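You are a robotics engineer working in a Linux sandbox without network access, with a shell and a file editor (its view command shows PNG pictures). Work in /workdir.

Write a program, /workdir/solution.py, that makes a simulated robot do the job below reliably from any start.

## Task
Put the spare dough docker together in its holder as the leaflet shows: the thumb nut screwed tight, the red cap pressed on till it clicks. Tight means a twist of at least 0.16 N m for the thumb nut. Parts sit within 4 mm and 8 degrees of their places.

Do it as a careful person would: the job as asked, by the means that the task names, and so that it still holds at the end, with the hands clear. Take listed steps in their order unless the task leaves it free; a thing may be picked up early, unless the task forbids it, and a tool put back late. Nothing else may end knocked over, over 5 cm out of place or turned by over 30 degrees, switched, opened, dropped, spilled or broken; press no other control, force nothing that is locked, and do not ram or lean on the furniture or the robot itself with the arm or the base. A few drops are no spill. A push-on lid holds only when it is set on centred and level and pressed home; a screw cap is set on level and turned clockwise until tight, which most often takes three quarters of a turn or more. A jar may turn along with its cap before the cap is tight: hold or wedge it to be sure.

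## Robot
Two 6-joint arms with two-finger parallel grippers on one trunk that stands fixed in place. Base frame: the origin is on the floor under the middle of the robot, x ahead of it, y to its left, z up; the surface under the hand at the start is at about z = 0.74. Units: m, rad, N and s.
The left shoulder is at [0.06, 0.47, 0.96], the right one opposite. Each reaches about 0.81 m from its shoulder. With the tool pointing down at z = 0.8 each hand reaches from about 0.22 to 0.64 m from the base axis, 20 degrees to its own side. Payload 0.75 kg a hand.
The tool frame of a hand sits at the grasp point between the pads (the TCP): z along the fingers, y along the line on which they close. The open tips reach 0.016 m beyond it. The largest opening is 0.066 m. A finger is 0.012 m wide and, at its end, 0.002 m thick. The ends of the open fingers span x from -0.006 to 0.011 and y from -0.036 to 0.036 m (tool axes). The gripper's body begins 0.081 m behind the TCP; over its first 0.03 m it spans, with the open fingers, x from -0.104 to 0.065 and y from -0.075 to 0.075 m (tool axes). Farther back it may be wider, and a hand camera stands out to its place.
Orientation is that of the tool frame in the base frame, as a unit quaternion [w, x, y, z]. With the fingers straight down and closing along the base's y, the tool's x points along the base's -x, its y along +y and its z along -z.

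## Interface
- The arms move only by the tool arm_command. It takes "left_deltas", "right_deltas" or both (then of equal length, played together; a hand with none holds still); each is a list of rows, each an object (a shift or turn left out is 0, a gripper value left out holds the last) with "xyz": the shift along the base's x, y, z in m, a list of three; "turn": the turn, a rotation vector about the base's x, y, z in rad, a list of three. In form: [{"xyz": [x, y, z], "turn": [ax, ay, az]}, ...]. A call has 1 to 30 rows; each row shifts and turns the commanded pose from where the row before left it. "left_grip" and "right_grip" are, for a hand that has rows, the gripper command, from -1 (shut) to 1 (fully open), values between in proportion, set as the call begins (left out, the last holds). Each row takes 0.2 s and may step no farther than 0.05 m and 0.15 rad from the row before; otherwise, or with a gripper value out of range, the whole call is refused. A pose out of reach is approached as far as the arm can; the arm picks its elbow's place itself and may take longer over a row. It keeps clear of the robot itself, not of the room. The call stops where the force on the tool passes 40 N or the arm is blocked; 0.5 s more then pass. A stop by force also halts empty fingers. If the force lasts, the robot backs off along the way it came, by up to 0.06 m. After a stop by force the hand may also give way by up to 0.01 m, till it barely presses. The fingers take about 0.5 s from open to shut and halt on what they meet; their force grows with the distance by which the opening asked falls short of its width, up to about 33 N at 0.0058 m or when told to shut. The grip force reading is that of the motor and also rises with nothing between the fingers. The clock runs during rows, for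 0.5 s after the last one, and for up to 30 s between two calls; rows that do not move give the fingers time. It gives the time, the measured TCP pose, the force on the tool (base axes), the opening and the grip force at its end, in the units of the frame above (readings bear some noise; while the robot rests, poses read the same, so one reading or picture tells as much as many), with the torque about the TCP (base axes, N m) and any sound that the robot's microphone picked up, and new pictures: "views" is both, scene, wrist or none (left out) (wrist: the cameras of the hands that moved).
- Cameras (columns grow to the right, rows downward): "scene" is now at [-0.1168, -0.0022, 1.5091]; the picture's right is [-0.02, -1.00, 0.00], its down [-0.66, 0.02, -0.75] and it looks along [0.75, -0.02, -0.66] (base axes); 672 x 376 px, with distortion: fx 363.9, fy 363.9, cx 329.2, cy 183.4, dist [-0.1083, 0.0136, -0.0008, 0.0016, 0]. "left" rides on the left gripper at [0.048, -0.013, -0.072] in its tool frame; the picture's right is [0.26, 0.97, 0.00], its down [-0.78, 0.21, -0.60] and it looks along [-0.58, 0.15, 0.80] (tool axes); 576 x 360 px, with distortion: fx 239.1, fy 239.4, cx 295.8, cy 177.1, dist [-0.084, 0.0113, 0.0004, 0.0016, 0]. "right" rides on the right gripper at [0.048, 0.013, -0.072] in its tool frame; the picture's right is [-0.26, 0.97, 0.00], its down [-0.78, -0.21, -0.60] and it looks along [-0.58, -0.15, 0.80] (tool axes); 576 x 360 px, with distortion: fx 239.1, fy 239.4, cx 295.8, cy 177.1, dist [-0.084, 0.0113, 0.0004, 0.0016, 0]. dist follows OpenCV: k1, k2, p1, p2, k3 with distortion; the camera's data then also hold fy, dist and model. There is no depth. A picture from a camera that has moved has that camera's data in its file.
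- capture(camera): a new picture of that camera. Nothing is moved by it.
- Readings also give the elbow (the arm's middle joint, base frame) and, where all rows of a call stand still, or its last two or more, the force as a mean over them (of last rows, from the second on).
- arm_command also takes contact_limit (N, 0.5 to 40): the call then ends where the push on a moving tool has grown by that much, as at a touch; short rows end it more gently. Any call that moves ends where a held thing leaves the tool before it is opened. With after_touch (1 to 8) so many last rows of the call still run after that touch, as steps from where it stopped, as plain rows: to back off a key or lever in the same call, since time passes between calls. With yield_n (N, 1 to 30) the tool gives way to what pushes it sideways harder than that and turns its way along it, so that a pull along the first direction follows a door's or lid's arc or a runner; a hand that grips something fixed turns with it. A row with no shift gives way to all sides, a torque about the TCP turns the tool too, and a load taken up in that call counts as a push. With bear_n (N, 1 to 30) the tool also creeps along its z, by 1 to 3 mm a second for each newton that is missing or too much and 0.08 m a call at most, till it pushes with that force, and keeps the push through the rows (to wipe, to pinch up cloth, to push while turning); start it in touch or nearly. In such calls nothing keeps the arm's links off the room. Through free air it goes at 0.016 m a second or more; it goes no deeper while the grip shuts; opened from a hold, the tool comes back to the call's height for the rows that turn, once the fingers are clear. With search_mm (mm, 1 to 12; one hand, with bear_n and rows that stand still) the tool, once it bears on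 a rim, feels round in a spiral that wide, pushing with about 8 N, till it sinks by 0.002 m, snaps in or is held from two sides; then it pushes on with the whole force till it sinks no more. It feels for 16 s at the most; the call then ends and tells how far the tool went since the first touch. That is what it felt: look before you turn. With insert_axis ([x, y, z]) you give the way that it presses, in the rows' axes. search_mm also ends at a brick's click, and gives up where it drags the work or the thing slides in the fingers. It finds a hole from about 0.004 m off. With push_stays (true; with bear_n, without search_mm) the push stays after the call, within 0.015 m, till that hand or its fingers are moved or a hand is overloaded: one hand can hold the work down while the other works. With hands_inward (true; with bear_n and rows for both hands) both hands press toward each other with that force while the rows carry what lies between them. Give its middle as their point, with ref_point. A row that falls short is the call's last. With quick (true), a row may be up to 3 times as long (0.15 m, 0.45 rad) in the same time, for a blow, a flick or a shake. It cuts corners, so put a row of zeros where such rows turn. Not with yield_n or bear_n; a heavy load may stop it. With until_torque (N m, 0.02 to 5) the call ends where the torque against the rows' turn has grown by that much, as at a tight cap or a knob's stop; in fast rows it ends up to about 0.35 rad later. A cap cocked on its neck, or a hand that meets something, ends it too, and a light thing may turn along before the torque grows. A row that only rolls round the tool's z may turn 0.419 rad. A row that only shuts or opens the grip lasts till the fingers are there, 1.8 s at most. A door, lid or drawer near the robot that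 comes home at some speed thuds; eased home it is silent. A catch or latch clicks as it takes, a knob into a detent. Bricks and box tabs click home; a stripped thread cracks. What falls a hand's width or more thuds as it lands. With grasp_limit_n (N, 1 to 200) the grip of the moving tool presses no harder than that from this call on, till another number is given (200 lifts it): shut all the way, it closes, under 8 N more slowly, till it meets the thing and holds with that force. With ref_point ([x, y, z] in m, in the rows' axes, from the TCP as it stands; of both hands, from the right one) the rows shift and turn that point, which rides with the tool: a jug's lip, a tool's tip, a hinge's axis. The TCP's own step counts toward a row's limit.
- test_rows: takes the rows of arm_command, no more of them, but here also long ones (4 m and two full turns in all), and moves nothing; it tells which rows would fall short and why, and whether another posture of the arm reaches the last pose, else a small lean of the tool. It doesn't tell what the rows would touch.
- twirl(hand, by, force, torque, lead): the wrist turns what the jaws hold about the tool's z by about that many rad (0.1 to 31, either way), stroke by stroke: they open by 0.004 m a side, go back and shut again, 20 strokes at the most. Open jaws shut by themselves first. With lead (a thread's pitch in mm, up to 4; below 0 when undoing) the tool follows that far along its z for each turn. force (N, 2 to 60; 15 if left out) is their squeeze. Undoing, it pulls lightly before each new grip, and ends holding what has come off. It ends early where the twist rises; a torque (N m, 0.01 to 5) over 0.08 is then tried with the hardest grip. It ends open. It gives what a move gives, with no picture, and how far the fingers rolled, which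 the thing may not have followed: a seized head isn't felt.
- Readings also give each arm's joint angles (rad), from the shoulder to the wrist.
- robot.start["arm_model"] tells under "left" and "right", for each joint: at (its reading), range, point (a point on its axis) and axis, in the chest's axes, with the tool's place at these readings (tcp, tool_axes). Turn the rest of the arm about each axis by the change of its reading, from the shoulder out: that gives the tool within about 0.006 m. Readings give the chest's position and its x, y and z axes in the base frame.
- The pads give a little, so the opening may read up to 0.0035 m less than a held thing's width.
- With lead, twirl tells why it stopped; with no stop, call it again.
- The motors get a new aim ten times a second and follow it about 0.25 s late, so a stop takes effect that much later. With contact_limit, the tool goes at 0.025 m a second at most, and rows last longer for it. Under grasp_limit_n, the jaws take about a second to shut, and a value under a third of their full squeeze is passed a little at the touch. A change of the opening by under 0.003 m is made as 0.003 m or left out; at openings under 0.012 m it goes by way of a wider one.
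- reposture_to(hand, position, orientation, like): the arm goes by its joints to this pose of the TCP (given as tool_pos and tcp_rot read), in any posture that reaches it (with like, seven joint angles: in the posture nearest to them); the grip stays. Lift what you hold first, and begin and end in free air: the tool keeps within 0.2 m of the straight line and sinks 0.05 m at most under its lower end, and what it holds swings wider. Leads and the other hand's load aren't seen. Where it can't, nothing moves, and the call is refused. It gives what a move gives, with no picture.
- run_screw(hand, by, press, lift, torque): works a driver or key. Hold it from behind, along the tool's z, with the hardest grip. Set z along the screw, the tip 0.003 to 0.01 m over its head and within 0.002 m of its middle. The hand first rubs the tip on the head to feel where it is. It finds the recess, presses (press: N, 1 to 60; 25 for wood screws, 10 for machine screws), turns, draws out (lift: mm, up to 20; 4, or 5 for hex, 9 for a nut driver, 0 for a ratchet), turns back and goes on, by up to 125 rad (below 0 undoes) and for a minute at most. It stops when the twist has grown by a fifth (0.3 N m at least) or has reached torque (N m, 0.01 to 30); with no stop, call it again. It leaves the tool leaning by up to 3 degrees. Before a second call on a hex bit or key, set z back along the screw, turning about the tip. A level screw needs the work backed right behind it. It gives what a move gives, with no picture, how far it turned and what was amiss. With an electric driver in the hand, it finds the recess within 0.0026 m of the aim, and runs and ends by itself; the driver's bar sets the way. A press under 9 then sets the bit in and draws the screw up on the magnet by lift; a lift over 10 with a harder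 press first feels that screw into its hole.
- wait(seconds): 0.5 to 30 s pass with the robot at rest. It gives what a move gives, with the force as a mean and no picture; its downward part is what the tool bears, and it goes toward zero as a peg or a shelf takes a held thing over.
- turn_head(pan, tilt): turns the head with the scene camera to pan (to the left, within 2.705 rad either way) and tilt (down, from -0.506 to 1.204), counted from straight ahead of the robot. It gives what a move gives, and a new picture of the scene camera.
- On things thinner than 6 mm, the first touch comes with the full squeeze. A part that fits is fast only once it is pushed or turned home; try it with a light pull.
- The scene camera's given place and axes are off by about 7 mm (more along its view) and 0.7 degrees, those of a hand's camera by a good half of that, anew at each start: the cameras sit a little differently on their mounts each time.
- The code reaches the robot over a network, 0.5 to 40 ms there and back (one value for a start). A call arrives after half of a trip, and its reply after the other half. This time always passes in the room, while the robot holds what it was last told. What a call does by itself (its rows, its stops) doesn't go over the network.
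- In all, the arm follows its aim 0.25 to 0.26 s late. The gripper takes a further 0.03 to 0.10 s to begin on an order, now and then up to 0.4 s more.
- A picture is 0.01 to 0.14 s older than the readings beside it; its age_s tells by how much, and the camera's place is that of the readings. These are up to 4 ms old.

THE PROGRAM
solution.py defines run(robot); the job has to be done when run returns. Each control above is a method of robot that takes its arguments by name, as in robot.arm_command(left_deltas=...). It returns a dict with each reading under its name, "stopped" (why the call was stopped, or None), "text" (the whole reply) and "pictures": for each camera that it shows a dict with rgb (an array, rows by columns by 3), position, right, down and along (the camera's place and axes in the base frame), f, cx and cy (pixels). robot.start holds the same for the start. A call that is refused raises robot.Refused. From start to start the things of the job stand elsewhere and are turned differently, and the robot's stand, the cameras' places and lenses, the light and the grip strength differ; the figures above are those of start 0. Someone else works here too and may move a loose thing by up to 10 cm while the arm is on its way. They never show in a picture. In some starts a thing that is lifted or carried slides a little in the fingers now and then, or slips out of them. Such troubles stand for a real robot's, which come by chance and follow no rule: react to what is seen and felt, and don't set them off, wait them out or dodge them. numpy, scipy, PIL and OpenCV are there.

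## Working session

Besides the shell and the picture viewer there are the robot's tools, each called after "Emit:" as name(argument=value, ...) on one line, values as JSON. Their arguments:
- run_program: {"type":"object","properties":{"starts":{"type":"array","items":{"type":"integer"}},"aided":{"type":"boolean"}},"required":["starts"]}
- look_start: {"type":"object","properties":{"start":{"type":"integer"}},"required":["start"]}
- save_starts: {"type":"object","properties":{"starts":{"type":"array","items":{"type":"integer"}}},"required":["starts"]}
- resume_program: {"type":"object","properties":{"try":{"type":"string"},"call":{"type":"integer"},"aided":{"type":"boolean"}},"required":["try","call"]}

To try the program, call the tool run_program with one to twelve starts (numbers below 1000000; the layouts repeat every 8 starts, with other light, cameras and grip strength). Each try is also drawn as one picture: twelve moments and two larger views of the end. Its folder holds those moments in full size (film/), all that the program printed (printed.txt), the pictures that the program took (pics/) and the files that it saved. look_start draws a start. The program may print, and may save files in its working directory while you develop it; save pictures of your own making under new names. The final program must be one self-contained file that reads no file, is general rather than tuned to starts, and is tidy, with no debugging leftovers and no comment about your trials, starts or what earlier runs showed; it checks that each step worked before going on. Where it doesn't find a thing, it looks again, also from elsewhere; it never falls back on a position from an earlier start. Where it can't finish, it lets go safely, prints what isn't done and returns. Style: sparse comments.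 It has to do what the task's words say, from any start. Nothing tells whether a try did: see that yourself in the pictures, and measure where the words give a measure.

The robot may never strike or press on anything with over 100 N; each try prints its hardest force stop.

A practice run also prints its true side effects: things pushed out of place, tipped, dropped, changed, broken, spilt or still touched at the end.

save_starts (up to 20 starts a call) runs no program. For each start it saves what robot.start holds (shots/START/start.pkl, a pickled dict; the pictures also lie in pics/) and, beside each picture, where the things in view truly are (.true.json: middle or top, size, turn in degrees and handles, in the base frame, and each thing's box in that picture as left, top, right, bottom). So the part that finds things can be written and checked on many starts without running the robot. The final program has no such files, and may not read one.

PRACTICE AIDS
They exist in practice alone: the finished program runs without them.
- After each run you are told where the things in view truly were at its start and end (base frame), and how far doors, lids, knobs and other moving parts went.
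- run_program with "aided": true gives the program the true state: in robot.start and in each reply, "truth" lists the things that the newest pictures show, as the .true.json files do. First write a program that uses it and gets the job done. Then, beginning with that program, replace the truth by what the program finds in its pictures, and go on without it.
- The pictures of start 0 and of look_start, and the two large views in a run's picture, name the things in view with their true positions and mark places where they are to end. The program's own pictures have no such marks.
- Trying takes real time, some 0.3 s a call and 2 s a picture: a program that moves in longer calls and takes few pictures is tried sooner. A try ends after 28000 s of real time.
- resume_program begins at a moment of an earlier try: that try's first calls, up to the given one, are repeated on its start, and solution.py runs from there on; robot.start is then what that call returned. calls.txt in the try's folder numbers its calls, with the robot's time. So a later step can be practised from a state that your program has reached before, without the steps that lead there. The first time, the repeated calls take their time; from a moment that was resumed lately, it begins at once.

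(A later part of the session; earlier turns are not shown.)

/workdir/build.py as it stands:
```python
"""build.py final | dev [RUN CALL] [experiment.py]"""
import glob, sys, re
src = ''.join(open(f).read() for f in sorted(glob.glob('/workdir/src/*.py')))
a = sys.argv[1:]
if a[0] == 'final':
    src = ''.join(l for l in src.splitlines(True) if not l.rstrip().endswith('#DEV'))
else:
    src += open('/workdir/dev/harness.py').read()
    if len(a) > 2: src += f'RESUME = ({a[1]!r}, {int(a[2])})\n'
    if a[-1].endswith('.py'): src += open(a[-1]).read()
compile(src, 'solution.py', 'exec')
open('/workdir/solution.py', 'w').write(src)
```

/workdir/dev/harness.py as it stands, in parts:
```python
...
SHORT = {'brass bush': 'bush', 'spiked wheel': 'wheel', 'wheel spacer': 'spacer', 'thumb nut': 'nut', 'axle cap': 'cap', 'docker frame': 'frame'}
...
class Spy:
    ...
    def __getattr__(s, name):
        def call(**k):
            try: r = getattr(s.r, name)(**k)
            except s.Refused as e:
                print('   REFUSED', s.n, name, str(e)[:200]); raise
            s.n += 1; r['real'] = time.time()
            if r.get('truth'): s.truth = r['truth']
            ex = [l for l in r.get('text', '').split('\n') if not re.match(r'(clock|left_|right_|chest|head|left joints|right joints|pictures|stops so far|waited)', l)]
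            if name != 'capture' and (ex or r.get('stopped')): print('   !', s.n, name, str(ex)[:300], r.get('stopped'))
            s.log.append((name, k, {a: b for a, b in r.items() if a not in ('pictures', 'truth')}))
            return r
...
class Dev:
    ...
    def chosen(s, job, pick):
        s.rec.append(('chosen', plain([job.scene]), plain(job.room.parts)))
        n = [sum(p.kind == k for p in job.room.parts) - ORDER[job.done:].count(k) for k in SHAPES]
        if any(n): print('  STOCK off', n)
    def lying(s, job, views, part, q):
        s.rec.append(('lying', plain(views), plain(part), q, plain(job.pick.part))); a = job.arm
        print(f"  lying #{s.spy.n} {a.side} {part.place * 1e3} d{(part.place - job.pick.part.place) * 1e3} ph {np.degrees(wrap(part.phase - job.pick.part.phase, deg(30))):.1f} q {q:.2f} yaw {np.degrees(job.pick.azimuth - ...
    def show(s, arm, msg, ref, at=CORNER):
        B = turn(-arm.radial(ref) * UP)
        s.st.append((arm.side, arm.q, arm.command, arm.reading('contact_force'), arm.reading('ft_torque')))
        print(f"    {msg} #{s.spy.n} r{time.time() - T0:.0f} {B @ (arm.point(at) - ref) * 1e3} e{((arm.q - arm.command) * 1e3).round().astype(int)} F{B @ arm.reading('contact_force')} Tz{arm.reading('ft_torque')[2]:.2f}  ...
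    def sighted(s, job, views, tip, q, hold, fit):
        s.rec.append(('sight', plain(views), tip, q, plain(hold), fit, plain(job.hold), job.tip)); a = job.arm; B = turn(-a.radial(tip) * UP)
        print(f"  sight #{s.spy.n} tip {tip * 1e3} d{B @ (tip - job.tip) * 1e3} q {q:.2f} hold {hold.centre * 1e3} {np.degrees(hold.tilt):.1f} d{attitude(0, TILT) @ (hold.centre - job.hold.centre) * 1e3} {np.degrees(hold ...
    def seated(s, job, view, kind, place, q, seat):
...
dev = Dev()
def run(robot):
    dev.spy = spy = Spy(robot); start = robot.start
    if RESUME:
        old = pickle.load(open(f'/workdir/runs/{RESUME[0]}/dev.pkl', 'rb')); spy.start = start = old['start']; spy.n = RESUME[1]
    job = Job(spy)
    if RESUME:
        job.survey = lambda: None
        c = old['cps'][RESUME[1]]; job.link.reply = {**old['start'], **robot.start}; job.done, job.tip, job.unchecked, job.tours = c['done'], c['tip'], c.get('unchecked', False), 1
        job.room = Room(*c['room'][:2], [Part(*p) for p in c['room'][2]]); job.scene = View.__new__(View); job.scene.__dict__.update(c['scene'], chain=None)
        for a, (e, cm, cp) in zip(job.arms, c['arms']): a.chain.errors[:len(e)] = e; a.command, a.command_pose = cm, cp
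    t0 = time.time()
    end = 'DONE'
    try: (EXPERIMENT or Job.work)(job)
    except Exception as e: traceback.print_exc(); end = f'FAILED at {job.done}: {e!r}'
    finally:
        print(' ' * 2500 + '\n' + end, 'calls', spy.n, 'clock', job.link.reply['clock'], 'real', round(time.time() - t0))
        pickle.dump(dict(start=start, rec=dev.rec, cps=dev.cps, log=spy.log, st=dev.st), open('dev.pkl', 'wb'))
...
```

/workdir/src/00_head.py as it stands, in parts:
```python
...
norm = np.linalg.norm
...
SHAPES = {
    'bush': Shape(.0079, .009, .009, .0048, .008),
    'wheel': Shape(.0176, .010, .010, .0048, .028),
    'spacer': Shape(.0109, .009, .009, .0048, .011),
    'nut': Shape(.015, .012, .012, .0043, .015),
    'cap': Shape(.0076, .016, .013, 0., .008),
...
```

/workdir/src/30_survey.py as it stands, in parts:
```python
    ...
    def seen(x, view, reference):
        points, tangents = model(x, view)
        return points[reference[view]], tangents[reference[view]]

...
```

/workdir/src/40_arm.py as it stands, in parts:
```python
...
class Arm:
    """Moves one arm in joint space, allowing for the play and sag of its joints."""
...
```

```bash
cd /workdir; python3 - <<'E'
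def sub(f,a,b):
    s=open(f).read(); assert s.count(a)==1,(f,a,s.count(a)); open(f,'w').write(s.replace(a,b))
sub('dev/harness.py','''        if any(n): print('  STOCK off', n)
''','''        if any(n): print('  STOCK off', n)
        s.strays(job)
    def strays(s, job):
        T = [t for t in (s.spy.truth or []) if SHORT.get(t['name']) in SHAPES]
        s.rec.append(('truth', [], T, s.spy.n))
        if not hasattr(s, 'seen'): s.seen = [(t['name'], np.array(t['centre'])) for t in T]
        for t in T:
            c = np.array(t['centre'])
            if norm((c - job.tip)[:2]) > .012 and not any(n == t['name'] and norm(c - p) < .003 for n, p in s.seen):
                print('  STRAY', t['name'], c * 1e3, 'yaw', t['yaw'], 'tilt', t['tilt']); s.seen.append((t['name'], c))
''')
sub('dev/harness.py','''            if name != 'capture' and (ex or r.get('stopped')): print('   !', s.n, name, str(ex)[:300], r.get('stopped'))
''','''            if name != 'capture' and (ex or r.get('stopped')): print('   !', s.n, name, str(ex)[:300], *([np.array(r[h + '_tool_pos']) * 1e3 for h in ('left', 'right') if f'({h} hand)' in str(r.get('stopped'))]))
''')
sub('dev/harness.py',"job.scene.__dict__.update(c['scene'], chain=None)","job.scene.__dict__.update(c['scene'], chain=None); job.scene.rgb = cv2.imdecode(job.scene.rgb, 1)[..., ::-1].copy()")
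E
python3 build.py dev
```

```text
(no output)
```

Emit:
run_program(starts=[30,38,40,37,44,45,46,47,49,50,51,54], aided=true)

```text
start 30: the program ran to its end; ended at 1053 s after 746 calls; force stops 0; side effects: none; picture: runs/022_start30/film.png
truly, at the start (base frame, m): brass bush middle [0.626, -0.134, 0.744], turned -108.0 degrees; spiked wheel middle [0.393, -0.028, 0.745], turned -84.0 degrees; wheel spacer middle [0.418, -0.125, 0.744], turned -81.0 degrees; spiked wheel middle [0.474, 0.062, 0.745], turned -71.0 degrees; wheel spacer middle [0.367, -0.168, 0.744], turned -56.0 degrees; spiked wheel middle [0.347, 0.133, 0.745], turned -69.0 degrees; wheel spacer middle [0.471, -0.271, 0.744], turned -94.0 degrees; spiked wheel middle [0.602, 0.019, 0.745], turned -53.0 degrees; wheel spacer middle [0.645, -0.189, 0.744], turned -55.0 degrees; spiked wheel middle [0.473, 0.157, 0.745], turned -53.0 degrees; wheel spacer middle [0.494, -0.141, 0.744], turned -45.0 degrees; spiked wheel middle [0.653, 0.299, 0.745], turned -42.0 degrees; brass bush middle [0.625, -0.307, 0.744], turned -85.0 degrees; thumb nut middle [0.391, -0.378, 0.746], turned -122.0 degrees; axle cap middle [0.588, -0.421, 0.748], turned -94.0 degrees; docker frame middle [0.626, -0.07, 0.838], turned -90.0 degrees
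truly, at the end (base frame, m): spiked wheel middle [0.535, -0.07, 0.79], turned -93.0 degrees; wheel spacer middle [0.535, -0.07, 0.818], turned -89.0 degrees; spiked wheel middle [0.535, -0.07, 0.809], turned -68.0 degrees; wheel spacer middle [0.535, -0.07, 0.837], turned -63.0 degrees; spiked wheel middle [0.535, -0.07, 0.846], turned -55.0 degrees; wheel spacer middle [0.535, -0.07, 0.856], turned -70.0 degrees; spiked wheel middle [0.535, -0.07, 0.865], turned -66.0 degrees; wheel spacer middle [0.535, -0.07, 0.874], turned -26.0 degrees; spiked wheel middle [0.535, -0.07, 0.827], turned -65.0 degrees; wheel spacer middle [0.535, -0.07, 0.799], turned -40.0 degrees; spiked wheel middle [0.535, -0.07, 0.884], turned -116.0 degrees; brass bush middle [0.535, -0.07, 0.893], turned -33.0 degrees; thumb nut middle [0.535, -0.07, 0.906], turned -98.0 degrees; axle cap middle [0.535, -0.071, 0.923], turned -62.0 degrees; docker frame middle [0.625, -0.071, 0.838], turned -90.0 degrees
                                                                                                                                                                                                                                                                                                                                                                                                                                                                                                                                                                                                                                                                                                                                                                                                                                                                                                                                                                                                                                                                                                                                                                                                                                                                                                                                                                                                                                                      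                                                                                                                                                                                                                                                                                                                                                                                                                                                                                                                                                                                                                                                                                                                                                                                                                                                                                                                                                                                                                                                                                                       
DONE calls 746 clock 1052.7 real 3295

start 38: the program ran to its end; ended at 1091 s after 751 calls; force stops 0; side effects: none; picture: runs/022_start38/film.png
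truly, at the start (base frame, m): brass bush middle [0.626, -0.134, 0.744], turned -108.0 degrees; spiked wheel middle [0.393, -0.028, 0.745], turned -84.0 degrees; wheel spacer middle [0.418, -0.125, 0.744], turned -81.0 degrees; spiked wheel middle [0.474, 0.062, 0.745], turned -71.0 degrees; wheel spacer middle [0.367, -0.168, 0.744], turned -56.0 degrees; spiked wheel middle [0.347, 0.133, 0.745], turned -69.0 degrees; wheel spacer middle [0.471, -0.271, 0.744], turned -94.0 degrees; spiked wheel middle [0.602, 0.019, 0.745], turned -53.0 degrees; wheel spacer middle [0.645, -0.189, 0.744], turned -55.0 degrees; spiked wheel middle [0.473, 0.157, 0.745], turned -53.0 degrees; wheel spacer middle [0.494, -0.141, 0.744], turned -45.0 degrees; spiked wheel middle [0.653, 0.299, 0.745], turned -42.0 degrees; brass bush middle [0.625, -0.307, 0.744], turned -85.0 degrees; thumb nut middle [0.391, -0.378, 0.746], turned -122.0 degrees; axle cap middle [0.588, -0.421, 0.748], turned -94.0 degrees; docker frame middle [0.626, -0.07, 0.838], turned -90.0 degrees
truly, at the end (base frame, m): spiked wheel middle [0.536, -0.07, 0.79], turned -96.0 degrees; wheel spacer middle [0.536, -0.07, 0.818], turned -97.0 degrees; spiked wheel middle [0.536, -0.07, 0.809], turned -72.0 degrees; wheel spacer middle [0.536, -0.07, 0.874], turned -30.0 degrees; spiked wheel middle [0.536, -0.07, 0.846], turned -66.0 degrees; wheel spacer middle [0.536, -0.07, 0.837], turned -84.0 degrees; spiked wheel middle [0.536, -0.07, 0.865], turned -65.0 degrees; wheel spacer middle [0.536, -0.07, 0.856], turned -58.0 degrees; spiked wheel middle [0.536, -0.07, 0.827], turned -67.0 degrees; wheel spacer middle [0.536, -0.07, 0.799], turned -46.0 degrees; spiked wheel middle [0.535, -0.07, 0.884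], turned -58.0 degrees; brass bush middle [0.535, -0.07, 0.893], turned -41.0 degrees; thumb nut middle [0.535, -0.07, 0.906], turned -95.0 degrees; axle cap middle [0.535, -0.07, 0.923], turned -63.0 degrees; docker frame middle [0.626, -0.07, 0.838], turned -90.0 degrees
                                                                                                                                                                                                                                                                                                                                                                                                                                                                                                                                                                                                                                                                                                                                                                                                                                                                                                                                                                                                                                                                                                                                                                                                                                                                                                                                                                                                                                                                                                                                                                                                                                                                                                                                                                                                                                                                                                                                                                                                                                                                                                                                                                                                             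                                                                                                                                                                                                                                                                                                                                                
DONE calls 751 clock 1090.6 real 3702

start 40: the program ran to its end; ended at 1046 s after 773 calls; force stops 0; side effects: none; picture: runs/022_start40/film.png
truly, at the start (base frame, m): brass bush middle [0.665, -0.129, 0.744], turned -69.0 degrees; spiked wheel middle [0.421, 0.05, 0.745], turned -72.0 degrees; wheel spacer middle [0.48, -0.126, 0.744], turned -65.0 degrees; spiked wheel middle [0.421, 0.158, 0.745], turned -59.0 degrees; wheel spacer middle [0.548, -0.141, 0.744], turned -106.0 degrees; spiked wheel middle [0.475, 0.254, 0.745], turned -92.0 degrees; wheel spacer middle [0.518, -0.361, 0.744], turned -82.0 degrees; spiked wheel middle [0.525, 0.021, 0.745], turned -48.0 degrees; wheel spacer middle [0.535, -0.207, 0.744], turned -79.0 degrees; spiked wheel middle [0.563, 0.134, 0.745], turned -75.0 degrees; wheel spacer middle [0.59, -0.275, 0.744], turned -83.0 degrees; spiked wheel middle [0.6, 0.237, 0.745], turned -36.0 degrees; brass bush middle [0.607, -0.228, 0.744], turned -76.0 degrees; thumb nut middle [0.356, -0.3, 0.746], turned -129.0 degrees; axle cap middle [0.547, -0.299, 0.748], turned -114.0 degrees; docker frame middle [0.626, -0.07, 0.838], turned -90.0 degrees
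truly, at the end (base frame, m): brass bush middle [0.536, -0.07, 0.893], turned -83.0 degrees; spiked wheel middle [0.535, -0.07, 0.79], turned -63.0 degrees; wheel spacer middle [0.535, -0.07, 0.799], turned -63.0 degrees; spiked wheel middle [0.535, -0.07, 0.809], turned -65.0 degrees; wheel spacer middle [0.535, -0.07, 0.837], turned -118.0 degrees; spiked wheel middle [0.535, -0.07, 0.846], turned -126.0 degrees; wheel spacer middle [0.535, -0.07, 0.874], turned -52.0 degrees; spiked wheel middle [0.535, -0.07, 0.884], turned -85.0 degrees; wheel spacer middle [0.535, -0.07, 0.818], turned -70.0 degrees; spiked wheel middle [0.535, -0.07, 0.827], turned -96.0 degrees; wheel spacer middle [0.535, -0.07, 0.856], turned -63.0 degrees; spiked wheel middle [0.535, -0.07, 0.865], turned -40.0 degrees; thumb nut middle [0.535, -0.07, 0.906], turned -122.0 degrees; axle cap middle [0.535, -0.07, 0.923], turned -93.0 degrees; docker frame middle [0.626, -0.071, 0.838], turned -91.0 degrees
                                                                                                                                                                                                                                                                                                                                                                                                                                                                                                                                                                                                                                                                                                                                                                                                                                                                                                                                                                                                                                                                                                                                                                                                                                                                                                                                                                                                                                                     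                                                                                                                                                                                                                                                                                                                                                                                                                                                                                                                                                                                                                                                                                                                                                                                                                                                                                                                                                                                                                                                                                                        
DONE calls 773 clock 1046.3 real 3053

start 37: the program ran to its end; ended at 1020 s after 722 calls; force stops 0; side effects: none; picture: runs/022_start37/film.png
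truly, at the start (base frame, m): brass bush middle [0.615, -0.198, 0.744], turned -68.0 degrees; spiked wheel middle [0.4, -0.062, 0.745], turned -100.0 degrees; wheel spacer middle [0.527, -0.137, 0.744], turned -114.0 degrees; spiked wheel middle [0.451, 0.126, 0.745], turned -83.0 degrees; wheel spacer middle [0.478, -0.182, 0.744], turned -114.0 degrees; spiked wheel middle [0.393, 0.228, 0.745], turned -60.0 degrees; wheel spacer middle [0.513, -0.339, 0.744], turned -69.0 degrees; spiked wheel middle [0.518, 0.027, 0.745], turned -62.0 degrees; wheel spacer middle [0.637, -0.268, 0.744], turned -67.0 degrees; spiked wheel middle [0.545, 0.158, 0.745], turned -21.0 degrees; wheel spacer middle [0.563, -0.237, 0.744], turned -75.0 degrees; spiked wheel middle [0.542, 0.265, 0.745], turned -18.0 degrees; brass bush middle [0.695, -0.258, 0.744], turned -91.0 degrees; thumb nut middle [0.599, -0.441, 0.746], turned -100.0 degrees; axle cap middle [0.656, -0.377, 0.748], turned -70.0 degrees; docker frame middle [0.626, -0.07, 0.838], turned -90.0 degrees
truly, at the end (base frame, m): spiked wheel middle [0.535, -0.07, 0.79], turned -128.0 degrees; wheel spacer middle [0.536, -0.07, 0.818], turned -125.0 degrees; spiked wheel middle [0.536, -0.07, 0.809], turned -95.0 degrees; wheel spacer middle [0.536, -0.07, 0.799], turned -108.0 degrees; spiked wheel middle [0.536, -0.07, 0.865], turned -74.0 degrees; wheel spacer middle [0.536, -0.07, 0.856], turned -51.0 degrees; spiked wheel middle [0.536, -0.07, 0.846], turned -100.0 degrees; wheel spacer middle [0.536, -0.07, 0.874], turned -44.0 degrees; spiked wheel middle [0.536, -0.07, 0.827], turned -35.0 degrees; wheel spacer middle [0.536, -0.07, 0.837], turned -50.0 degrees; spiked wheel middle [0.536, -0.071,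 0.884], turned -44.0 degrees; brass bush middle [0.535, -0.071, 0.893], turned -55.0 degrees; thumb nut middle [0.535, -0.071, 0.906], turned -65.0 degrees; axle cap middle [0.535, -0.071, 0.923], turned -29.0 degrees; dough docker leaflet middle [0.784, 0.249, 0.873], turned -101.0 degrees; docker frame middle [0.626, -0.07, 0.838], turned -90.0 degrees
                                                                                                                                                                                                                                                                                                                                                                                                                                                                                                                                                                                                                                                                                                                                                                                                                                                                                                                                                                                                                                                                                                                                                                                                                                                                                                                                                                                                                                                                                                                                                                                                                                                                                                                                                                                                                                                                                                                                                                                                                                                                                                                          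                                                                                                                                                                                                                                                                                                                                                                                                                                   
DONE calls 722 clock 1020.1 real 3332

start 44: the program ran to its end; ended at 636 s after 552 calls; force stops 3, the hardest at 50 N; side effects: none; picture: runs/022_start44/film.png
truly, at the start (base frame, m): brass bush middle [0.607, -0.146, 0.744], turned -80.0 degrees; spiked wheel middle [0.428, 0.047, 0.745], turned -95.0 degrees; wheel spacer middle [0.468, -0.086, 0.744], turned -97.0 degrees; spiked wheel middle [0.426, 0.132, 0.745], turned -56.0 degrees; wheel spacer middle [0.467, -0.274, 0.744], turned -92.0 degrees; spiked wheel middle [0.473, 0.275, 0.745], turned -71.0 degrees; wheel spacer middle [0.395, -0.199, 0.744], turned -107.0 degrees; spiked wheel middle [0.671, 0.095, 0.745], turned -68.0 degrees; wheel spacer middle [0.517, -0.198, 0.744], turned -61.0 degrees; spiked wheel middle [0.527, 0.11, 0.745], turned -42.0 degrees; wheel spacer middle [0.666, -0.158, 0.744], turned -79.0 degrees; spiked wheel middle [0.607, 0.237, 0.745], turned -35.0 degrees; brass bush middle [0.578, -0.223, 0.744], turned -97.0 degrees; thumb nut middle [0.577, -0.325, 0.746], turned -80.0 degrees; axle cap middle [0.687, -0.236, 0.748], turned -102.0 degrees; docker frame middle [0.626, -0.07, 0.838], turned -90.0 degrees
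truly, at the end (base frame, m): spiked wheel middle [0.534, -0.071, 0.79], turned -95.0 degrees; spiked wheel middle [0.535, -0.071, 0.809], turned -64.0 degrees; wheel spacer middle [0.467, -0.274, 0.744], turned -92.0 degrees; spiked wheel middle [0.535, -0.072, 0.857], turned -94.0 degrees; wheel spacer middle [0.395, -0.199, 0.744], turned -107.0 degrees; spiked wheel middle [0.535, -0.072, 0.837], turned -94.0 degrees; spiked wheel middle [0.535, -0.071, 0.827], turned -69.0 degrees; wheel spacer middle [0.666, -0.158, 0.744], turned -79.0 degrees; spiked wheel middle [0.534, -0.071, 0.847], turned -67.0 degrees; thumb nut middle [0.577, -0.325, 0.746], turned -80.0 degrees; axle cap middle [0.687, -0.236, 0.748], turned -102.0 degrees; docker frame middle [0.625, -0.07, 0.838], turned -89.0 degrees
                                                                                                                                                                                                                                                                                                                                                                                                                                                                                                                                                                                                                                                                                                                                                                                                                                                                                                                                                                                                                                                                                                                                                                                                                                                                                                                                                                                                                                                                                                                                                                                                                                             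                                                                                                                                                                                                                                                                                                                                                                                                                                                                                                                                                                                                                                                                                                                                                                                                                                                      
FAILED at 5: Trouble(Setback('no wheel was found within reach')) calls 552 clock 635.6 real 796

start 45: the program ran to its end; ended at 1053 s after 758 calls; force stops 1, the hardest at 49 N; side effects: none; picture: runs/022_start45/film.png
truly, at the start (base frame, m): brass bush middle [0.615, -0.198, 0.744], turned -68.0 degrees; spiked wheel middle [0.4, -0.062, 0.745], turned -100.0 degrees; wheel spacer middle [0.527, -0.138, 0.744], turned -114.0 degrees; spiked wheel middle [0.451, 0.125, 0.745], turned -83.0 degrees; wheel spacer middle [0.478, -0.183, 0.744], turned -114.0 degrees; spiked wheel middle [0.393, 0.227, 0.745], turned -60.0 degrees; wheel spacer middle [0.513, -0.339, 0.744], turned -69.0 degrees; spiked wheel middle [0.518, 0.027, 0.745], turned -62.0 degrees; wheel spacer middle [0.637, -0.269, 0.744], turned -67.0 degrees; spiked wheel middle [0.545, 0.157, 0.745], turned -21.0 degrees; wheel spacer middle [0.563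, -0.237, 0.744], turned -75.0 degrees; spiked wheel middle [0.543, 0.265, 0.745], turned -18.0 degrees; brass bush middle [0.695, -0.258, 0.744], turned -91.0 degrees; thumb nut middle [0.599, -0.441, 0.746], turned -100.0 degrees; axle cap middle [0.656, -0.377, 0.748], turned -70.0 degrees; docker frame middle [0.626, -0.07, 0.838], turned -90.0 degrees
truly, at the end (base frame, m): spiked wheel middle [0.536, -0.07, 0.79], turned -128.0 degrees; wheel spacer middle [0.536, -0.069, 0.874], turned -91.0 degrees; spiked wheel middle [0.536, -0.07, 0.809], turned -93.0 degrees; wheel spacer middle [0.536, -0.069, 0.799], turned -109.0 degrees; spiked wheel middle [0.536, -0.069, 0.865], turned -61.0 degrees; wheel spacer middle [0.536, -0.069, 0.837], turned -42.0 degrees; spiked wheel middle [0.536, -0.069, 0.846], turned -91.0 degrees; wheel spacer middle [0.536, -0.069, 0.856], turned -31.0 degrees; spiked wheel middle [0.536, -0.07, 0.827], turned -33.0 degrees; wheel spacer middle [0.536, -0.07, 0.818], turned -63.0 degrees; spiked wheel middle [0.536, -0.069, 0.884], turned -23.0 degrees; brass bush middle [0.535, -0.069, 0.893], turned -37.0 degrees; thumb nut middle [0.536, -0.069, 0.906], turned -65.0 degrees; axle cap middle [0.536, -0.069, 0.923], turned -55.0 degrees; dough docker leaflet middle [0.784, 0.249, 0.873], turned -101.0 degrees; docker frame middle [0.626, -0.07, 0.838], turned -90.0 degrees
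                                                                                                                                                                                                                                                                                                                                                                                                                                                                                                                                                                                                                                                                                                                                                                                                                                                                                                                                                                                                                                                                                                                                                                                                                                                                                                                                                                                                                                                                                                                                                                                                                                                                                                                                                                                                                                                                                                                                                                                                                                                                                                                                                                                                                                                                                                                                                                                                                                                                                                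                                                             
DONE calls 758 clock 1052.6 real 3184

start 46: the program ran to its end; ended at 1062 s after 762 calls; force stops 0; side effects: none; picture: runs/022_start46/film.png
truly, at the start (base frame, m): brass bush middle [0.626, -0.134, 0.744], turned -108.0 degrees; spiked wheel middle [0.393, -0.028, 0.745], turned -84.0 degrees; wheel spacer middle [0.418, -0.125, 0.744], turned -81.0 degrees; spiked wheel middle [0.474, 0.062, 0.745], turned -70.0 degrees; wheel spacer middle [0.367, -0.168, 0.744], turned -56.0 degrees; spiked wheel middle [0.347, 0.133, 0.745], turned -69.0 degrees; wheel spacer middle [0.471, -0.27, 0.744], turned -94.0 degrees; spiked wheel middle [0.602, 0.019, 0.745], turned -53.0 degrees; wheel spacer middle [0.645, -0.189, 0.744], turned -55.0 degrees; spiked wheel middle [0.473, 0.157, 0.745], turned -53.0 degrees; wheel spacer middle [0.494, -0.141, 0.744], turned -45.0 degrees; spiked wheel middle [0.653, 0.299, 0.745], turned -42.0 degrees; brass bush middle [0.625, -0.307, 0.744], turned -85.0 degrees; thumb nut middle [0.392, -0.378, 0.746], turned -122.0 degrees; axle cap middle [0.588, -0.421, 0.748], turned -94.0 degrees; docker frame middle [0.626, -0.07, 0.838], turned -90.0 degrees
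truly, at the end (base frame, m): spiked wheel middle [0.535, -0.07, 0.79], turned -101.0 degrees; wheel spacer middle [0.535, -0.07, 0.818], turned -90.0 degrees; spiked wheel middle [0.535, -0.07, 0.809], turned -67.0 degrees; wheel spacer middle [0.535, -0.07, 0.837], turned -67.0 degrees; spiked wheel middle [0.535, -0.07, 0.865], turned -67.0 degrees; wheel spacer middle [0.535, -0.07, 0.856], turned -82.0 degrees; spiked wheel middle [0.535, -0.07, 0.846], turned -64.0 degrees; wheel spacer middle [0.535, -0.07, 0.874], turned -59.0 degrees; spiked wheel middle [0.535, -0.07, 0.827], turned -67.0 degrees; wheel spacer middle [0.534, -0.07, 0.799], turned -49.0 degrees; spiked wheel middle [0.534, -0.07, 0.884], turned -56.0 degrees; brass bush middle [0.535, -0.071, 0.893], turned -58.0 degrees; thumb nut middle [0.535, -0.07, 0.906], turned -97.0 degrees; axle cap middle [0.535, -0.071, 0.923], turned -61.0 degrees; docker frame middle [0.625, -0.07, 0.838], turned -90.0 degrees
                                                                                                                                                                                                                                                                                                                                                                                                                                                                                                                                                                                                                                                                                                                                                                                                                                                                                                                                                                                                                                                                                                                                                                                                                                                                                                                                                                                                                                                      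                                                                                                                                                                                                                                                                                                                                                                                                                                                                                                                                                                                                                                                                                                                                                                                                                                                                                                                                                                                                                                                                                                       
DONE calls 762 clock 1062.2 real 3384

start 47: the program ran to its end; ended at 1060 s after 787 calls; force stops 1, the hardest at 47 N; side effects: none; picture: runs/022_start47/film.png
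truly, at the start (base frame, m): brass bush middle [0.599, -0.068, 0.744], turned -123.0 degrees; spiked wheel middle [0.44, 0.075, 0.745], turned -119.0 degrees; wheel spacer middle [0.453, -0.044, 0.744], turned -96.0 degrees; spiked wheel middle [0.452, 0.182, 0.745], turned -113.0 degrees; wheel spacer middle [0.423, -0.166, 0.744], turned -50.0 degrees; spiked wheel middle [0.459, 0.345, 0.745], turned -30.0 degrees; wheel spacer middle [0.374, -0.162, 0.744], turned -41.0 degrees; spiked wheel middle [0.651, 0.118, 0.745], turned -91.0 degrees; wheel spacer middle [0.537, -0.103, 0.744], turned -38.0 degrees; spiked wheel middle [0.544, 0.233, 0.745], turned -44.0 degrees; wheel spacer middle [0.42, -0.088, 0.744], turned -47.0 degrees; spiked wheel middle [0.606, 0.373, 0.745], turned -22.0 degrees; brass bush middle [0.592, -0.197, 0.744], turned -70.0 degrees; thumb nut middle [0.448, -0.279, 0.746], turned -58.0 degrees; axle cap middle [0.545, -0.27, 0.748], turned -53.0 degrees; docker frame middle [0.626, 0.03, 0.838], turned -90.0 degrees
truly, at the end (base frame, m): spiked wheel middle [0.535, 0.03, 0.79], turned -119.0 degrees; spiked wheel middle [0.535, 0.03, 0.809], turned -108.0 degrees; wheel spacer middle [0.535, 0.029, 0.874], turned -30.0 degrees; spiked wheel middle [0.535, 0.029, 0.865], turned -48.0 degrees; wheel spacer middle [0.535, 0.029, 0.856], turned -24.0 degrees; spiked wheel middle [0.535, 0.03, 0.846], turned -82.0 degrees; spiked wheel middle [0.535, 0.029, 0.827], turned -58.0 degrees; spiked wheel middle [0.535, 0.029, 0.884], turned -48.0 degrees; brass bush middle [0.535, 0.029, 0.893], turned -50.0 degrees; thumb nut middle [0.535, 0.029, 0.906], turned -29.0 degrees; axle cap middle [0.535, 0.029, 0.923], turned -28.0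 degrees
                                                                                                                                                                                                                                                                                                                                                                                                                                                                                                                                                                                                                                                                                                                                                                                                                                                                                                                                                                                                                                                                                                                                                                                                                                                                                                                                                                                                                                                                                                                                                                                                                                                                                                                                                                                                                                                                                                                                                                                                                                                                                                                                                                                                                                                                                                                                                                                                                                                                                       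                                                                      
DONE calls 787 clock 1059.8 real 3278

start 49: the program ran to its end; ended at 2363 s after 1148 calls; force stops 0; side effects: none; picture: runs/022_start49/film.png
truly, at the start (base frame, m): brass bush middle [0.647, -0.11, 0.744], turned -117.0 degrees; spiked wheel middle [0.453, 0.054, 0.745], turned -116.0 degrees; wheel spacer middle [0.438, -0.065, 0.744], turned -87.0 degrees; spiked wheel middle [0.463, 0.176, 0.745], turned -105.0 degrees; wheel spacer middle [0.381, -0.038, 0.744], turned -103.0 degrees; spiked wheel middle [0.478, 0.386, 0.745], turned -43.0 degrees; wheel spacer middle [0.391, -0.153, 0.744], turned -60.0 degrees; spiked wheel middle [0.58, 0.123, 0.745], turned -75.0 degrees; wheel spacer middle [0.5, -0.108, 0.744], turned -34.0 degrees; spiked wheel middle [0.586, 0.241, 0.745], turned -38.0 degrees; wheel spacer middle [0.55, -0.088, 0.744], turned -78.0 degrees; spiked wheel middle [0.583, 0.391, 0.745], turned -50.0 degrees; brass bush middle [0.597, -0.043, 0.744], turned -88.0 degrees; thumb nut middle [0.522, -0.32, 0.746], turned -118.0 degrees; axle cap middle [0.6, -0.242, 0.748], turned -68.0 degrees; docker frame middle [0.626, 0.03, 0.838], turned -90.0 degrees
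truly, at the end (base frame, m): brass bush middle [0.535, 0.03, 0.893], turned -106.0 degrees; spiked wheel middle [0.536, 0.03, 0.79], turned -120.0 degrees; spiked wheel middle [0.536, 0.03, 0.809], turned -109.0 degrees; spiked wheel middle [0.536, 0.03, 0.865], turned -43.0 degrees; wheel spacer middle [0.536, 0.03, 0.874], turned -13.0 degrees; spiked wheel middle [0.536, 0.03, 0.846], turned -73.0 degrees; wheel spacer middle [0.536, 0.03, 0.856], turned -13.0 degrees; spiked wheel middle [0.536, 0.03, 0.827], turned -62.0 degrees; spiked wheel middle [0.535, 0.031, 0.884], turned 132.0 degrees; thumb nut middle [0.536, 0.031, 0.906], turned -91.0 degrees; axle cap middle [0.536, 0.031, 0.923], turned -44.0 degrees; dough docker leaflet middle [0.805, 0.3, 0.873], turned -105.0 degrees
                                                                                                                                                                                                                                                                                                                                                                                                                                                                                                                                                                                                                                                                                                                                                                                                                                                                                                                                                                                                                                                                                                                                                                                                                                                                                                                                                                                                                                                                                                                                                                                                                                                          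                                                                                                                                                                                                                                                                                                                                                                                                                                                                                                                                                                                                                                                                                                                                                                                                                                                                                                 
DONE calls 1148 clock 2362.7 real 13477

start 50: the program ran to its end; ended at 1054 s after 723 calls; force stops 0; side effects: none; picture: runs/022_start50/film.png
truly, at the start (base frame, m): brass bush middle [0.467, 0.029, 0.744], turned -51.0 degrees; spiked wheel middle [0.449, 0.152, 0.745], turned -50.0 degrees; wheel spacer middle [0.54, -0.201, 0.744], turned -104.0 degrees; spiked wheel middle [0.467, 0.251, 0.745], turned -53.0 degrees; wheel spacer middle [0.423, -0.099, 0.744], turned -69.0 degrees; spiked wheel middle [0.405, 0.363, 0.745], turned -57.0 degrees; wheel spacer middle [0.529, -0.296, 0.744], turned -84.0 degrees; spiked wheel middle [0.68, 0.198, 0.745], turned -61.0 degrees; wheel spacer middle [0.515, -0.05, 0.744], turned -96.0 degrees; spiked wheel middle [0.586, 0.199, 0.745], turned -59.0 degrees; wheel spacer middle [0.444, -0.047, 0.744], turned -45.0 degrees;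 spiked wheel middle [0.613, 0.326, 0.745], turned -20.0 degrees; brass bush middle [0.653, -0.098, 0.744], turned -82.0 degrees; thumb nut middle [0.362, -0.185, 0.746], turned -107.0 degrees; axle cap middle [0.644, -0.313, 0.748], turned -66.0 degrees
truly, at the end (base frame, m): spiked wheel middle [0.536, 0.03, 0.79], turned -60.0 degrees; spiked wheel middle [0.535, 0.03, 0.827], turned -54.0 degrees; wheel spacer middle [0.536, 0.03, 0.856], turned -40.0 degrees; spiked wheel middle [0.535, 0.03, 0.865], turned -91.0 degrees; wheel spacer middle [0.535, 0.03, 0.874], turned -61.0 degrees; spiked wheel middle [0.535, 0.03, 0.884], turned -50.0 degrees; spiked wheel middle [0.535, 0.03, 0.809], turned -86.0 degrees; spiked wheel middle [0.535, 0.03, 0.846], turned -61.0 degrees; brass bush middle [0.535, 0.031, 0.893], turned -74.0 degrees; thumb nut middle [0.535, 0.031, 0.906], turned -105.0 degrees; axle cap middle [0.535, 0.031, 0.923], turned -21.0 degrees
                                                                                                                                                                                                                                                                                                                                                                                                                                                                                                                                                                                                                                                                                                                                                                                                                                                                                                                                                                                                                                                                                                                                                                                                                                                                                                                                                                                                                                                                     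                                                                                                                                                                                                                                                                                                                                                                                                                                                                                                                                                                                                                                                                                                                                                                                                                                                                                                                                                                                                                                                                                        
DONE calls 723 clock 1053.9 real 3313

start 51: the program ran to its end; ended at 1022 s after 728 calls; force stops 0; side effects: none; picture: runs/022_start51/film.png
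truly, at the start (base frame, m): brass bush middle [0.527, -0.028, 0.744], turned -101.0 degrees; spiked wheel middle [0.419, 0.128, 0.745], turned -104.0 degrees; wheel spacer middle [0.583, -0.195, 0.744], turned -107.0 degrees; spiked wheel middle [0.446, 0.261, 0.745], turned -94.0 degrees; wheel spacer middle [0.491, -0.118, 0.744], turned -109.0 degrees; spiked wheel middle [0.361, 0.282, 0.745], turned -43.0 degrees; wheel spacer middle [0.397, -0.189, 0.744], turned -67.0 degrees; spiked wheel middle [0.512, 0.14, 0.745], turned -77.0 degrees; wheel spacer middle [0.485, -0.056, 0.744], turned -61.0 degrees; spiked wheel middle [0.638, 0.197, 0.745], turned -74.0 degrees; wheel spacer middle [0.426, -0.056, 0.744], turned -42.0 degrees; spiked wheel middle [0.589, 0.382, 0.745], turned -47.0 degrees; brass bush middle [0.663, -0.17, 0.744], turned -100.0 degrees; thumb nut middle [0.526, -0.239, 0.746], turned -93.0 degrees; axle cap middle [0.557, -0.147, 0.748], turned -86.0 degrees; docker frame middle [0.625, 0.03, 0.838], turned -90.0 degrees
truly, at the end (base frame, m): brass bush middle [0.536, 0.031, 0.893], turned -123.0 degrees; spiked wheel middle [0.536, 0.031, 0.79], turned -89.0 degrees; wheel spacer middle [0.535, 0.031, 0.874], turned -76.0 degrees; spiked wheel middle [0.535, 0.03, 0.865], turned -119.0 degrees; spiked wheel middle [0.535, 0.03, 0.846], turned -59.0 degrees; wheel spacer middle [0.535, 0.03, 0.856], turned -47.0 degrees; spiked wheel middle [0.535, 0.03, 0.809], turned -90.0 degrees; spiked wheel middle [0.535, 0.03, 0.827], turned -90.0 degrees; spiked wheel middle [0.535, 0.03, 0.884], turned -97.0 degrees; thumb nut middle [0.535, 0.031, 0.906], turned -74.0 degrees; axle cap middle [0.535, 0.031, 0.923], turned -92.0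 degrees
                                                                                                                                                                                                                                                                                                                                                                                                                                                                                                                                                                                                                                                                                                                                                                                                                                                                                                                                                                                                                                                                                                                                                                                                                                                                                                                                                                                                                                                                                                                                                                                                                                                                                                                                                                                                                                                                                                                                                                                                                                                                                                                                                                                                                                                                                                                                                                                                                                                                                       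                                                                      
DONE calls 728 clock 1022.4 real 3240

start 54: the program ran to its end; ended at 1295 s after 840 calls; force stops 1, the hardest at 48 N; side effects: none; picture: runs/022_start54/film.png
truly, at the start (base frame, m): brass bush middle [0.626, -0.134, 0.744], turned -108.0 degrees; spiked wheel middle [0.393, -0.028, 0.745], turned -84.0 degrees; wheel spacer middle [0.418, -0.125, 0.744], turned -81.0 degrees; spiked wheel middle [0.474, 0.062, 0.745], turned -70.0 degrees; wheel spacer middle [0.367, -0.168, 0.744], turned -56.0 degrees; spiked wheel middle [0.347, 0.133, 0.745], turned -69.0 degrees; wheel spacer middle [0.471, -0.27, 0.744], turned -94.0 degrees; spiked wheel middle [0.602, 0.019, 0.745], turned -53.0 degrees; wheel spacer middle [0.645, -0.189, 0.744], turned -55.0 degrees; spiked wheel middle [0.473, 0.157, 0.745], turned -53.0 degrees; wheel spacer middle [0.494, -0.141, 0.744], turned -45.0 degrees; spiked wheel middle [0.653, 0.299, 0.745], turned -42.0 degrees; brass bush middle [0.625, -0.307, 0.744], turned -85.0 degrees; thumb nut middle [0.392, -0.378, 0.746], turned -122.0 degrees; axle cap middle [0.588, -0.421, 0.748], turned -94.0 degrees; docker frame middle [0.626, -0.07, 0.838], turned -90.0 degrees
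truly, at the end (base frame, m): spiked wheel middle [0.535, -0.07, 0.79], turned -96.0 degrees; wheel spacer middle [0.535, -0.07, 0.818], turned -87.0 degrees; spiked wheel middle [0.535, -0.07, 0.809], turned -65.0 degrees; wheel spacer middle [0.535, -0.07, 0.837], turned -60.0 degrees; spiked wheel middle [0.535, -0.07, 0.846], turned -60.0 degrees; wheel spacer middle [0.535, -0.07, 0.856], turned -75.0 degrees; spiked wheel middle [0.535, -0.071, 0.865], turned -60.0 degrees; wheel spacer middle [0.535, -0.071, 0.874], turned -9.0 degrees; spiked wheel middle [0.535, -0.07, 0.827], turned -60.0 degrees; wheel spacer middle [0.535, -0.07, 0.799], turned -44.0 degrees; spiked wheel middle [0.535, -0.071, 0.884], turned -24.0 degrees; brass bush middle [0.535, -0.071, 0.893], turned -5.0 degrees; thumb nut middle [0.535, -0.071, 0.906], turned -98.0 degrees; axle cap middle [0.535, -0.071, 0.923], turned -61.0 degrees; docker frame middle [0.625, -0.07, 0.838], turned -90.0 degrees
                                                                                                                                                                                                                                                                                                                                                                                                                                                                                                                                                                                                                                                                                                                                                                                                                                                                                                                                                                                                                                                                                                                                                                                                                                                                                                                                                                                                                                                     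                                                                                                                                                                                                                                                                                                                                                                                                                                                                                                                                                                                                                                                                                                                                                                                                                                                                                                                                                                                                                                                                                                        
DONE calls 840 clock 1295.1 real 4598
```

```bash
cd /workdir
for f in runs/022*/printed.txt; do echo "## $f"; grep -E "SETBACK|STRAY|^   !" $f | grep -v "heard: snap" | cut -c1-210 | head -20; done
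```

```text
## runs/022_start30/printed.txt
SETBACK the bush is not where it was
   ! 491 arm_command ['heard: thud', 'stopped in row 16 (left hand): the held thing left the tool; the commanded pose is now the measured one'] [591.3  76.4 950. ]
SETBACK the left arm stopped: stopped in row 16 (left hand): the held thing left the tool; the commanded pose is now the measured one
  STRAY spiked wheel [607.  93. 745.] yaw -95.0 tilt 180
## runs/022_start37/printed.txt
## runs/022_start38/printed.txt
SETBACK the spacer is not where it was
  STRAY wheel spacer [ 413. -139.  744.] yaw -56.0 tilt 0
## runs/022_start40/printed.txt
   ! 176 arm_command ['heard: thud', 'stopped in row 10 (left hand): the held thing left the tool; the commanded pose is now the measured one'] [501.9   0.9 901.4]
SETBACK the left arm stopped: stopped in row 10 (left hand): the held thing left the tool; the commanded pose is now the measured one
  STRAY spiked wheel [509.   8. 745.] yaw -103.0 tilt 0
## runs/022_start44/printed.txt
SETBACK the bush is not where it was
  STRAY brass bush [ 518. -257.  744.] yaw -110.0 tilt 0
   ! 296 arm_command ['stopped in row 6 (left hand): the force on the tool passed its limit at 45 N (the readings are from after the stop); the commanded pose is now the measured one'] [536.9 -61.9 923.9]
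SETBACK the left arm stopped: stopped in row 6 (left hand): the force on the tool passed its limit at 45 N (the readings are from after the stop); the commanded pose is now the measured one
   ! 343 arm_command ['stopped in row 8 (left hand): the force on the tool passed its limit at 48 N (the readings are from after the stop); the commanded pose is now the measured one'] [537.4 -60.9 924.5]
SETBACK the left arm stopped: stopped in row 8 (left hand): the force on the tool passed its limit at 48 N (the readings are from after the stop); the commanded pose is now the measured one
SETBACK the wheel is not on its seat
   ! 438 arm_command ['stopped in row 7 (left hand): the force on the tool passed its limit at 50 N (the readings are from after the stop); the commanded pose is now the measured one'] [538.  -60.2 877.9]
SETBACK the left arm stopped: stopped in row 7 (left hand): the force on the tool passed its limit at 50 N (the readings are from after the stop); the commanded pose is now the measured one
SETBACK no wheel was found within reach
SETBACK no wheel was found within reach
## runs/022_start45/printed.txt
SETBACK the spacer is not where it was
  STRAY wheel spacer [ 470. -180.  744.] yaw -116.0 tilt 0
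   ! 294 arm_command ['stopped in row 6 (left hand): the force on the tool passed its limit at 49 N (the readings are from after the stop); the commanded pose is now the measured one'] [533.1 -68.3 920.5]
SETBACK the left arm stopped: stopped in row 6 (left hand): the force on the tool passed its limit at 49 N (the readings are from after the stop); the commanded pose is now the measured one
## runs/022_start46/printed.txt
## runs/022_start47/printed.txt
   ! 379 arm_command ['stopped in row 8 (left hand): the force on the tool passed its limit at 47 N (the readings are from after the stop); the commanded pose is now the measured one'] [527.8  24.4 915.7]
SETBACK the left arm stopped: stopped in row 8 (left hand): the force on the tool passed its limit at 47 N (the readings are from after the stop); the commanded pose is now the measured one
## runs/022_start49/printed.txt
   ! 483 arm_command ['heard: thud', 'stopped in row 9 (left hand): the held thing left the tool; the commanded pose is now the measured one'] [570.3 252.1 873.8]
SETBACK the left arm stopped: stopped in row 9 (left hand): the held thing left the tool; the commanded pose is now the measured one
  STRAY spiked wheel [582. 250. 745.] yaw 86.0 tilt 180
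SETBACK the nut is not tight
SETBACK the nut is not tight
SETBACK the nut is not tight
SETBACK the nut is not tight
## runs/022_start50/printed.txt
## runs/022_start51/printed.txt
SETBACK the wheel is not where it was
  STRAY spiked wheel [526. 232. 745.] yaw -76.0 tilt 0
   ! 210 arm_command ["left hand out of reach, approached as far as the arm can: row 1 (row 1: the arm can't take that pose from this posture; short by 0.0 m and 0.07 rad)"]
  STRAY wheel spacer [535.  29. 818.] yaw -103.0 tilt 1
## runs/022_start54/printed.txt
   ! 666 arm_command ['stopped in row 10 (right hand): the force on the tool passed its limit at 48 N (the readings are from after the stop); the commanded pose is now the measured one'] [529.8 -88.7 912.4]
SETBACK the right arm stopped: stopped in row 10 (right hand): the force on the tool passed its limit at 48 N (the readings are from after the stop); the commanded pose is now the measured one
   ! 690 arm_command ['stopped in row 10 (right hand): the held thing left the tool; the commanded pose is now the measured one'] [538.7 -84.5 904.1]
SETBACK the right arm stopped: stopped in row 10 (right hand): the held thing left the tool; the commanded pose is now the measured one
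   ! 714 arm_command ['stopped in row 10 (right hand): the held thing left the tool; the commanded pose is now the measured one'] [540.1 -84.3 903.2]
SETBACK the right arm stopped: stopped in row 10 (right hand): the held thing left the tool; the commanded pose is now the measured one
```

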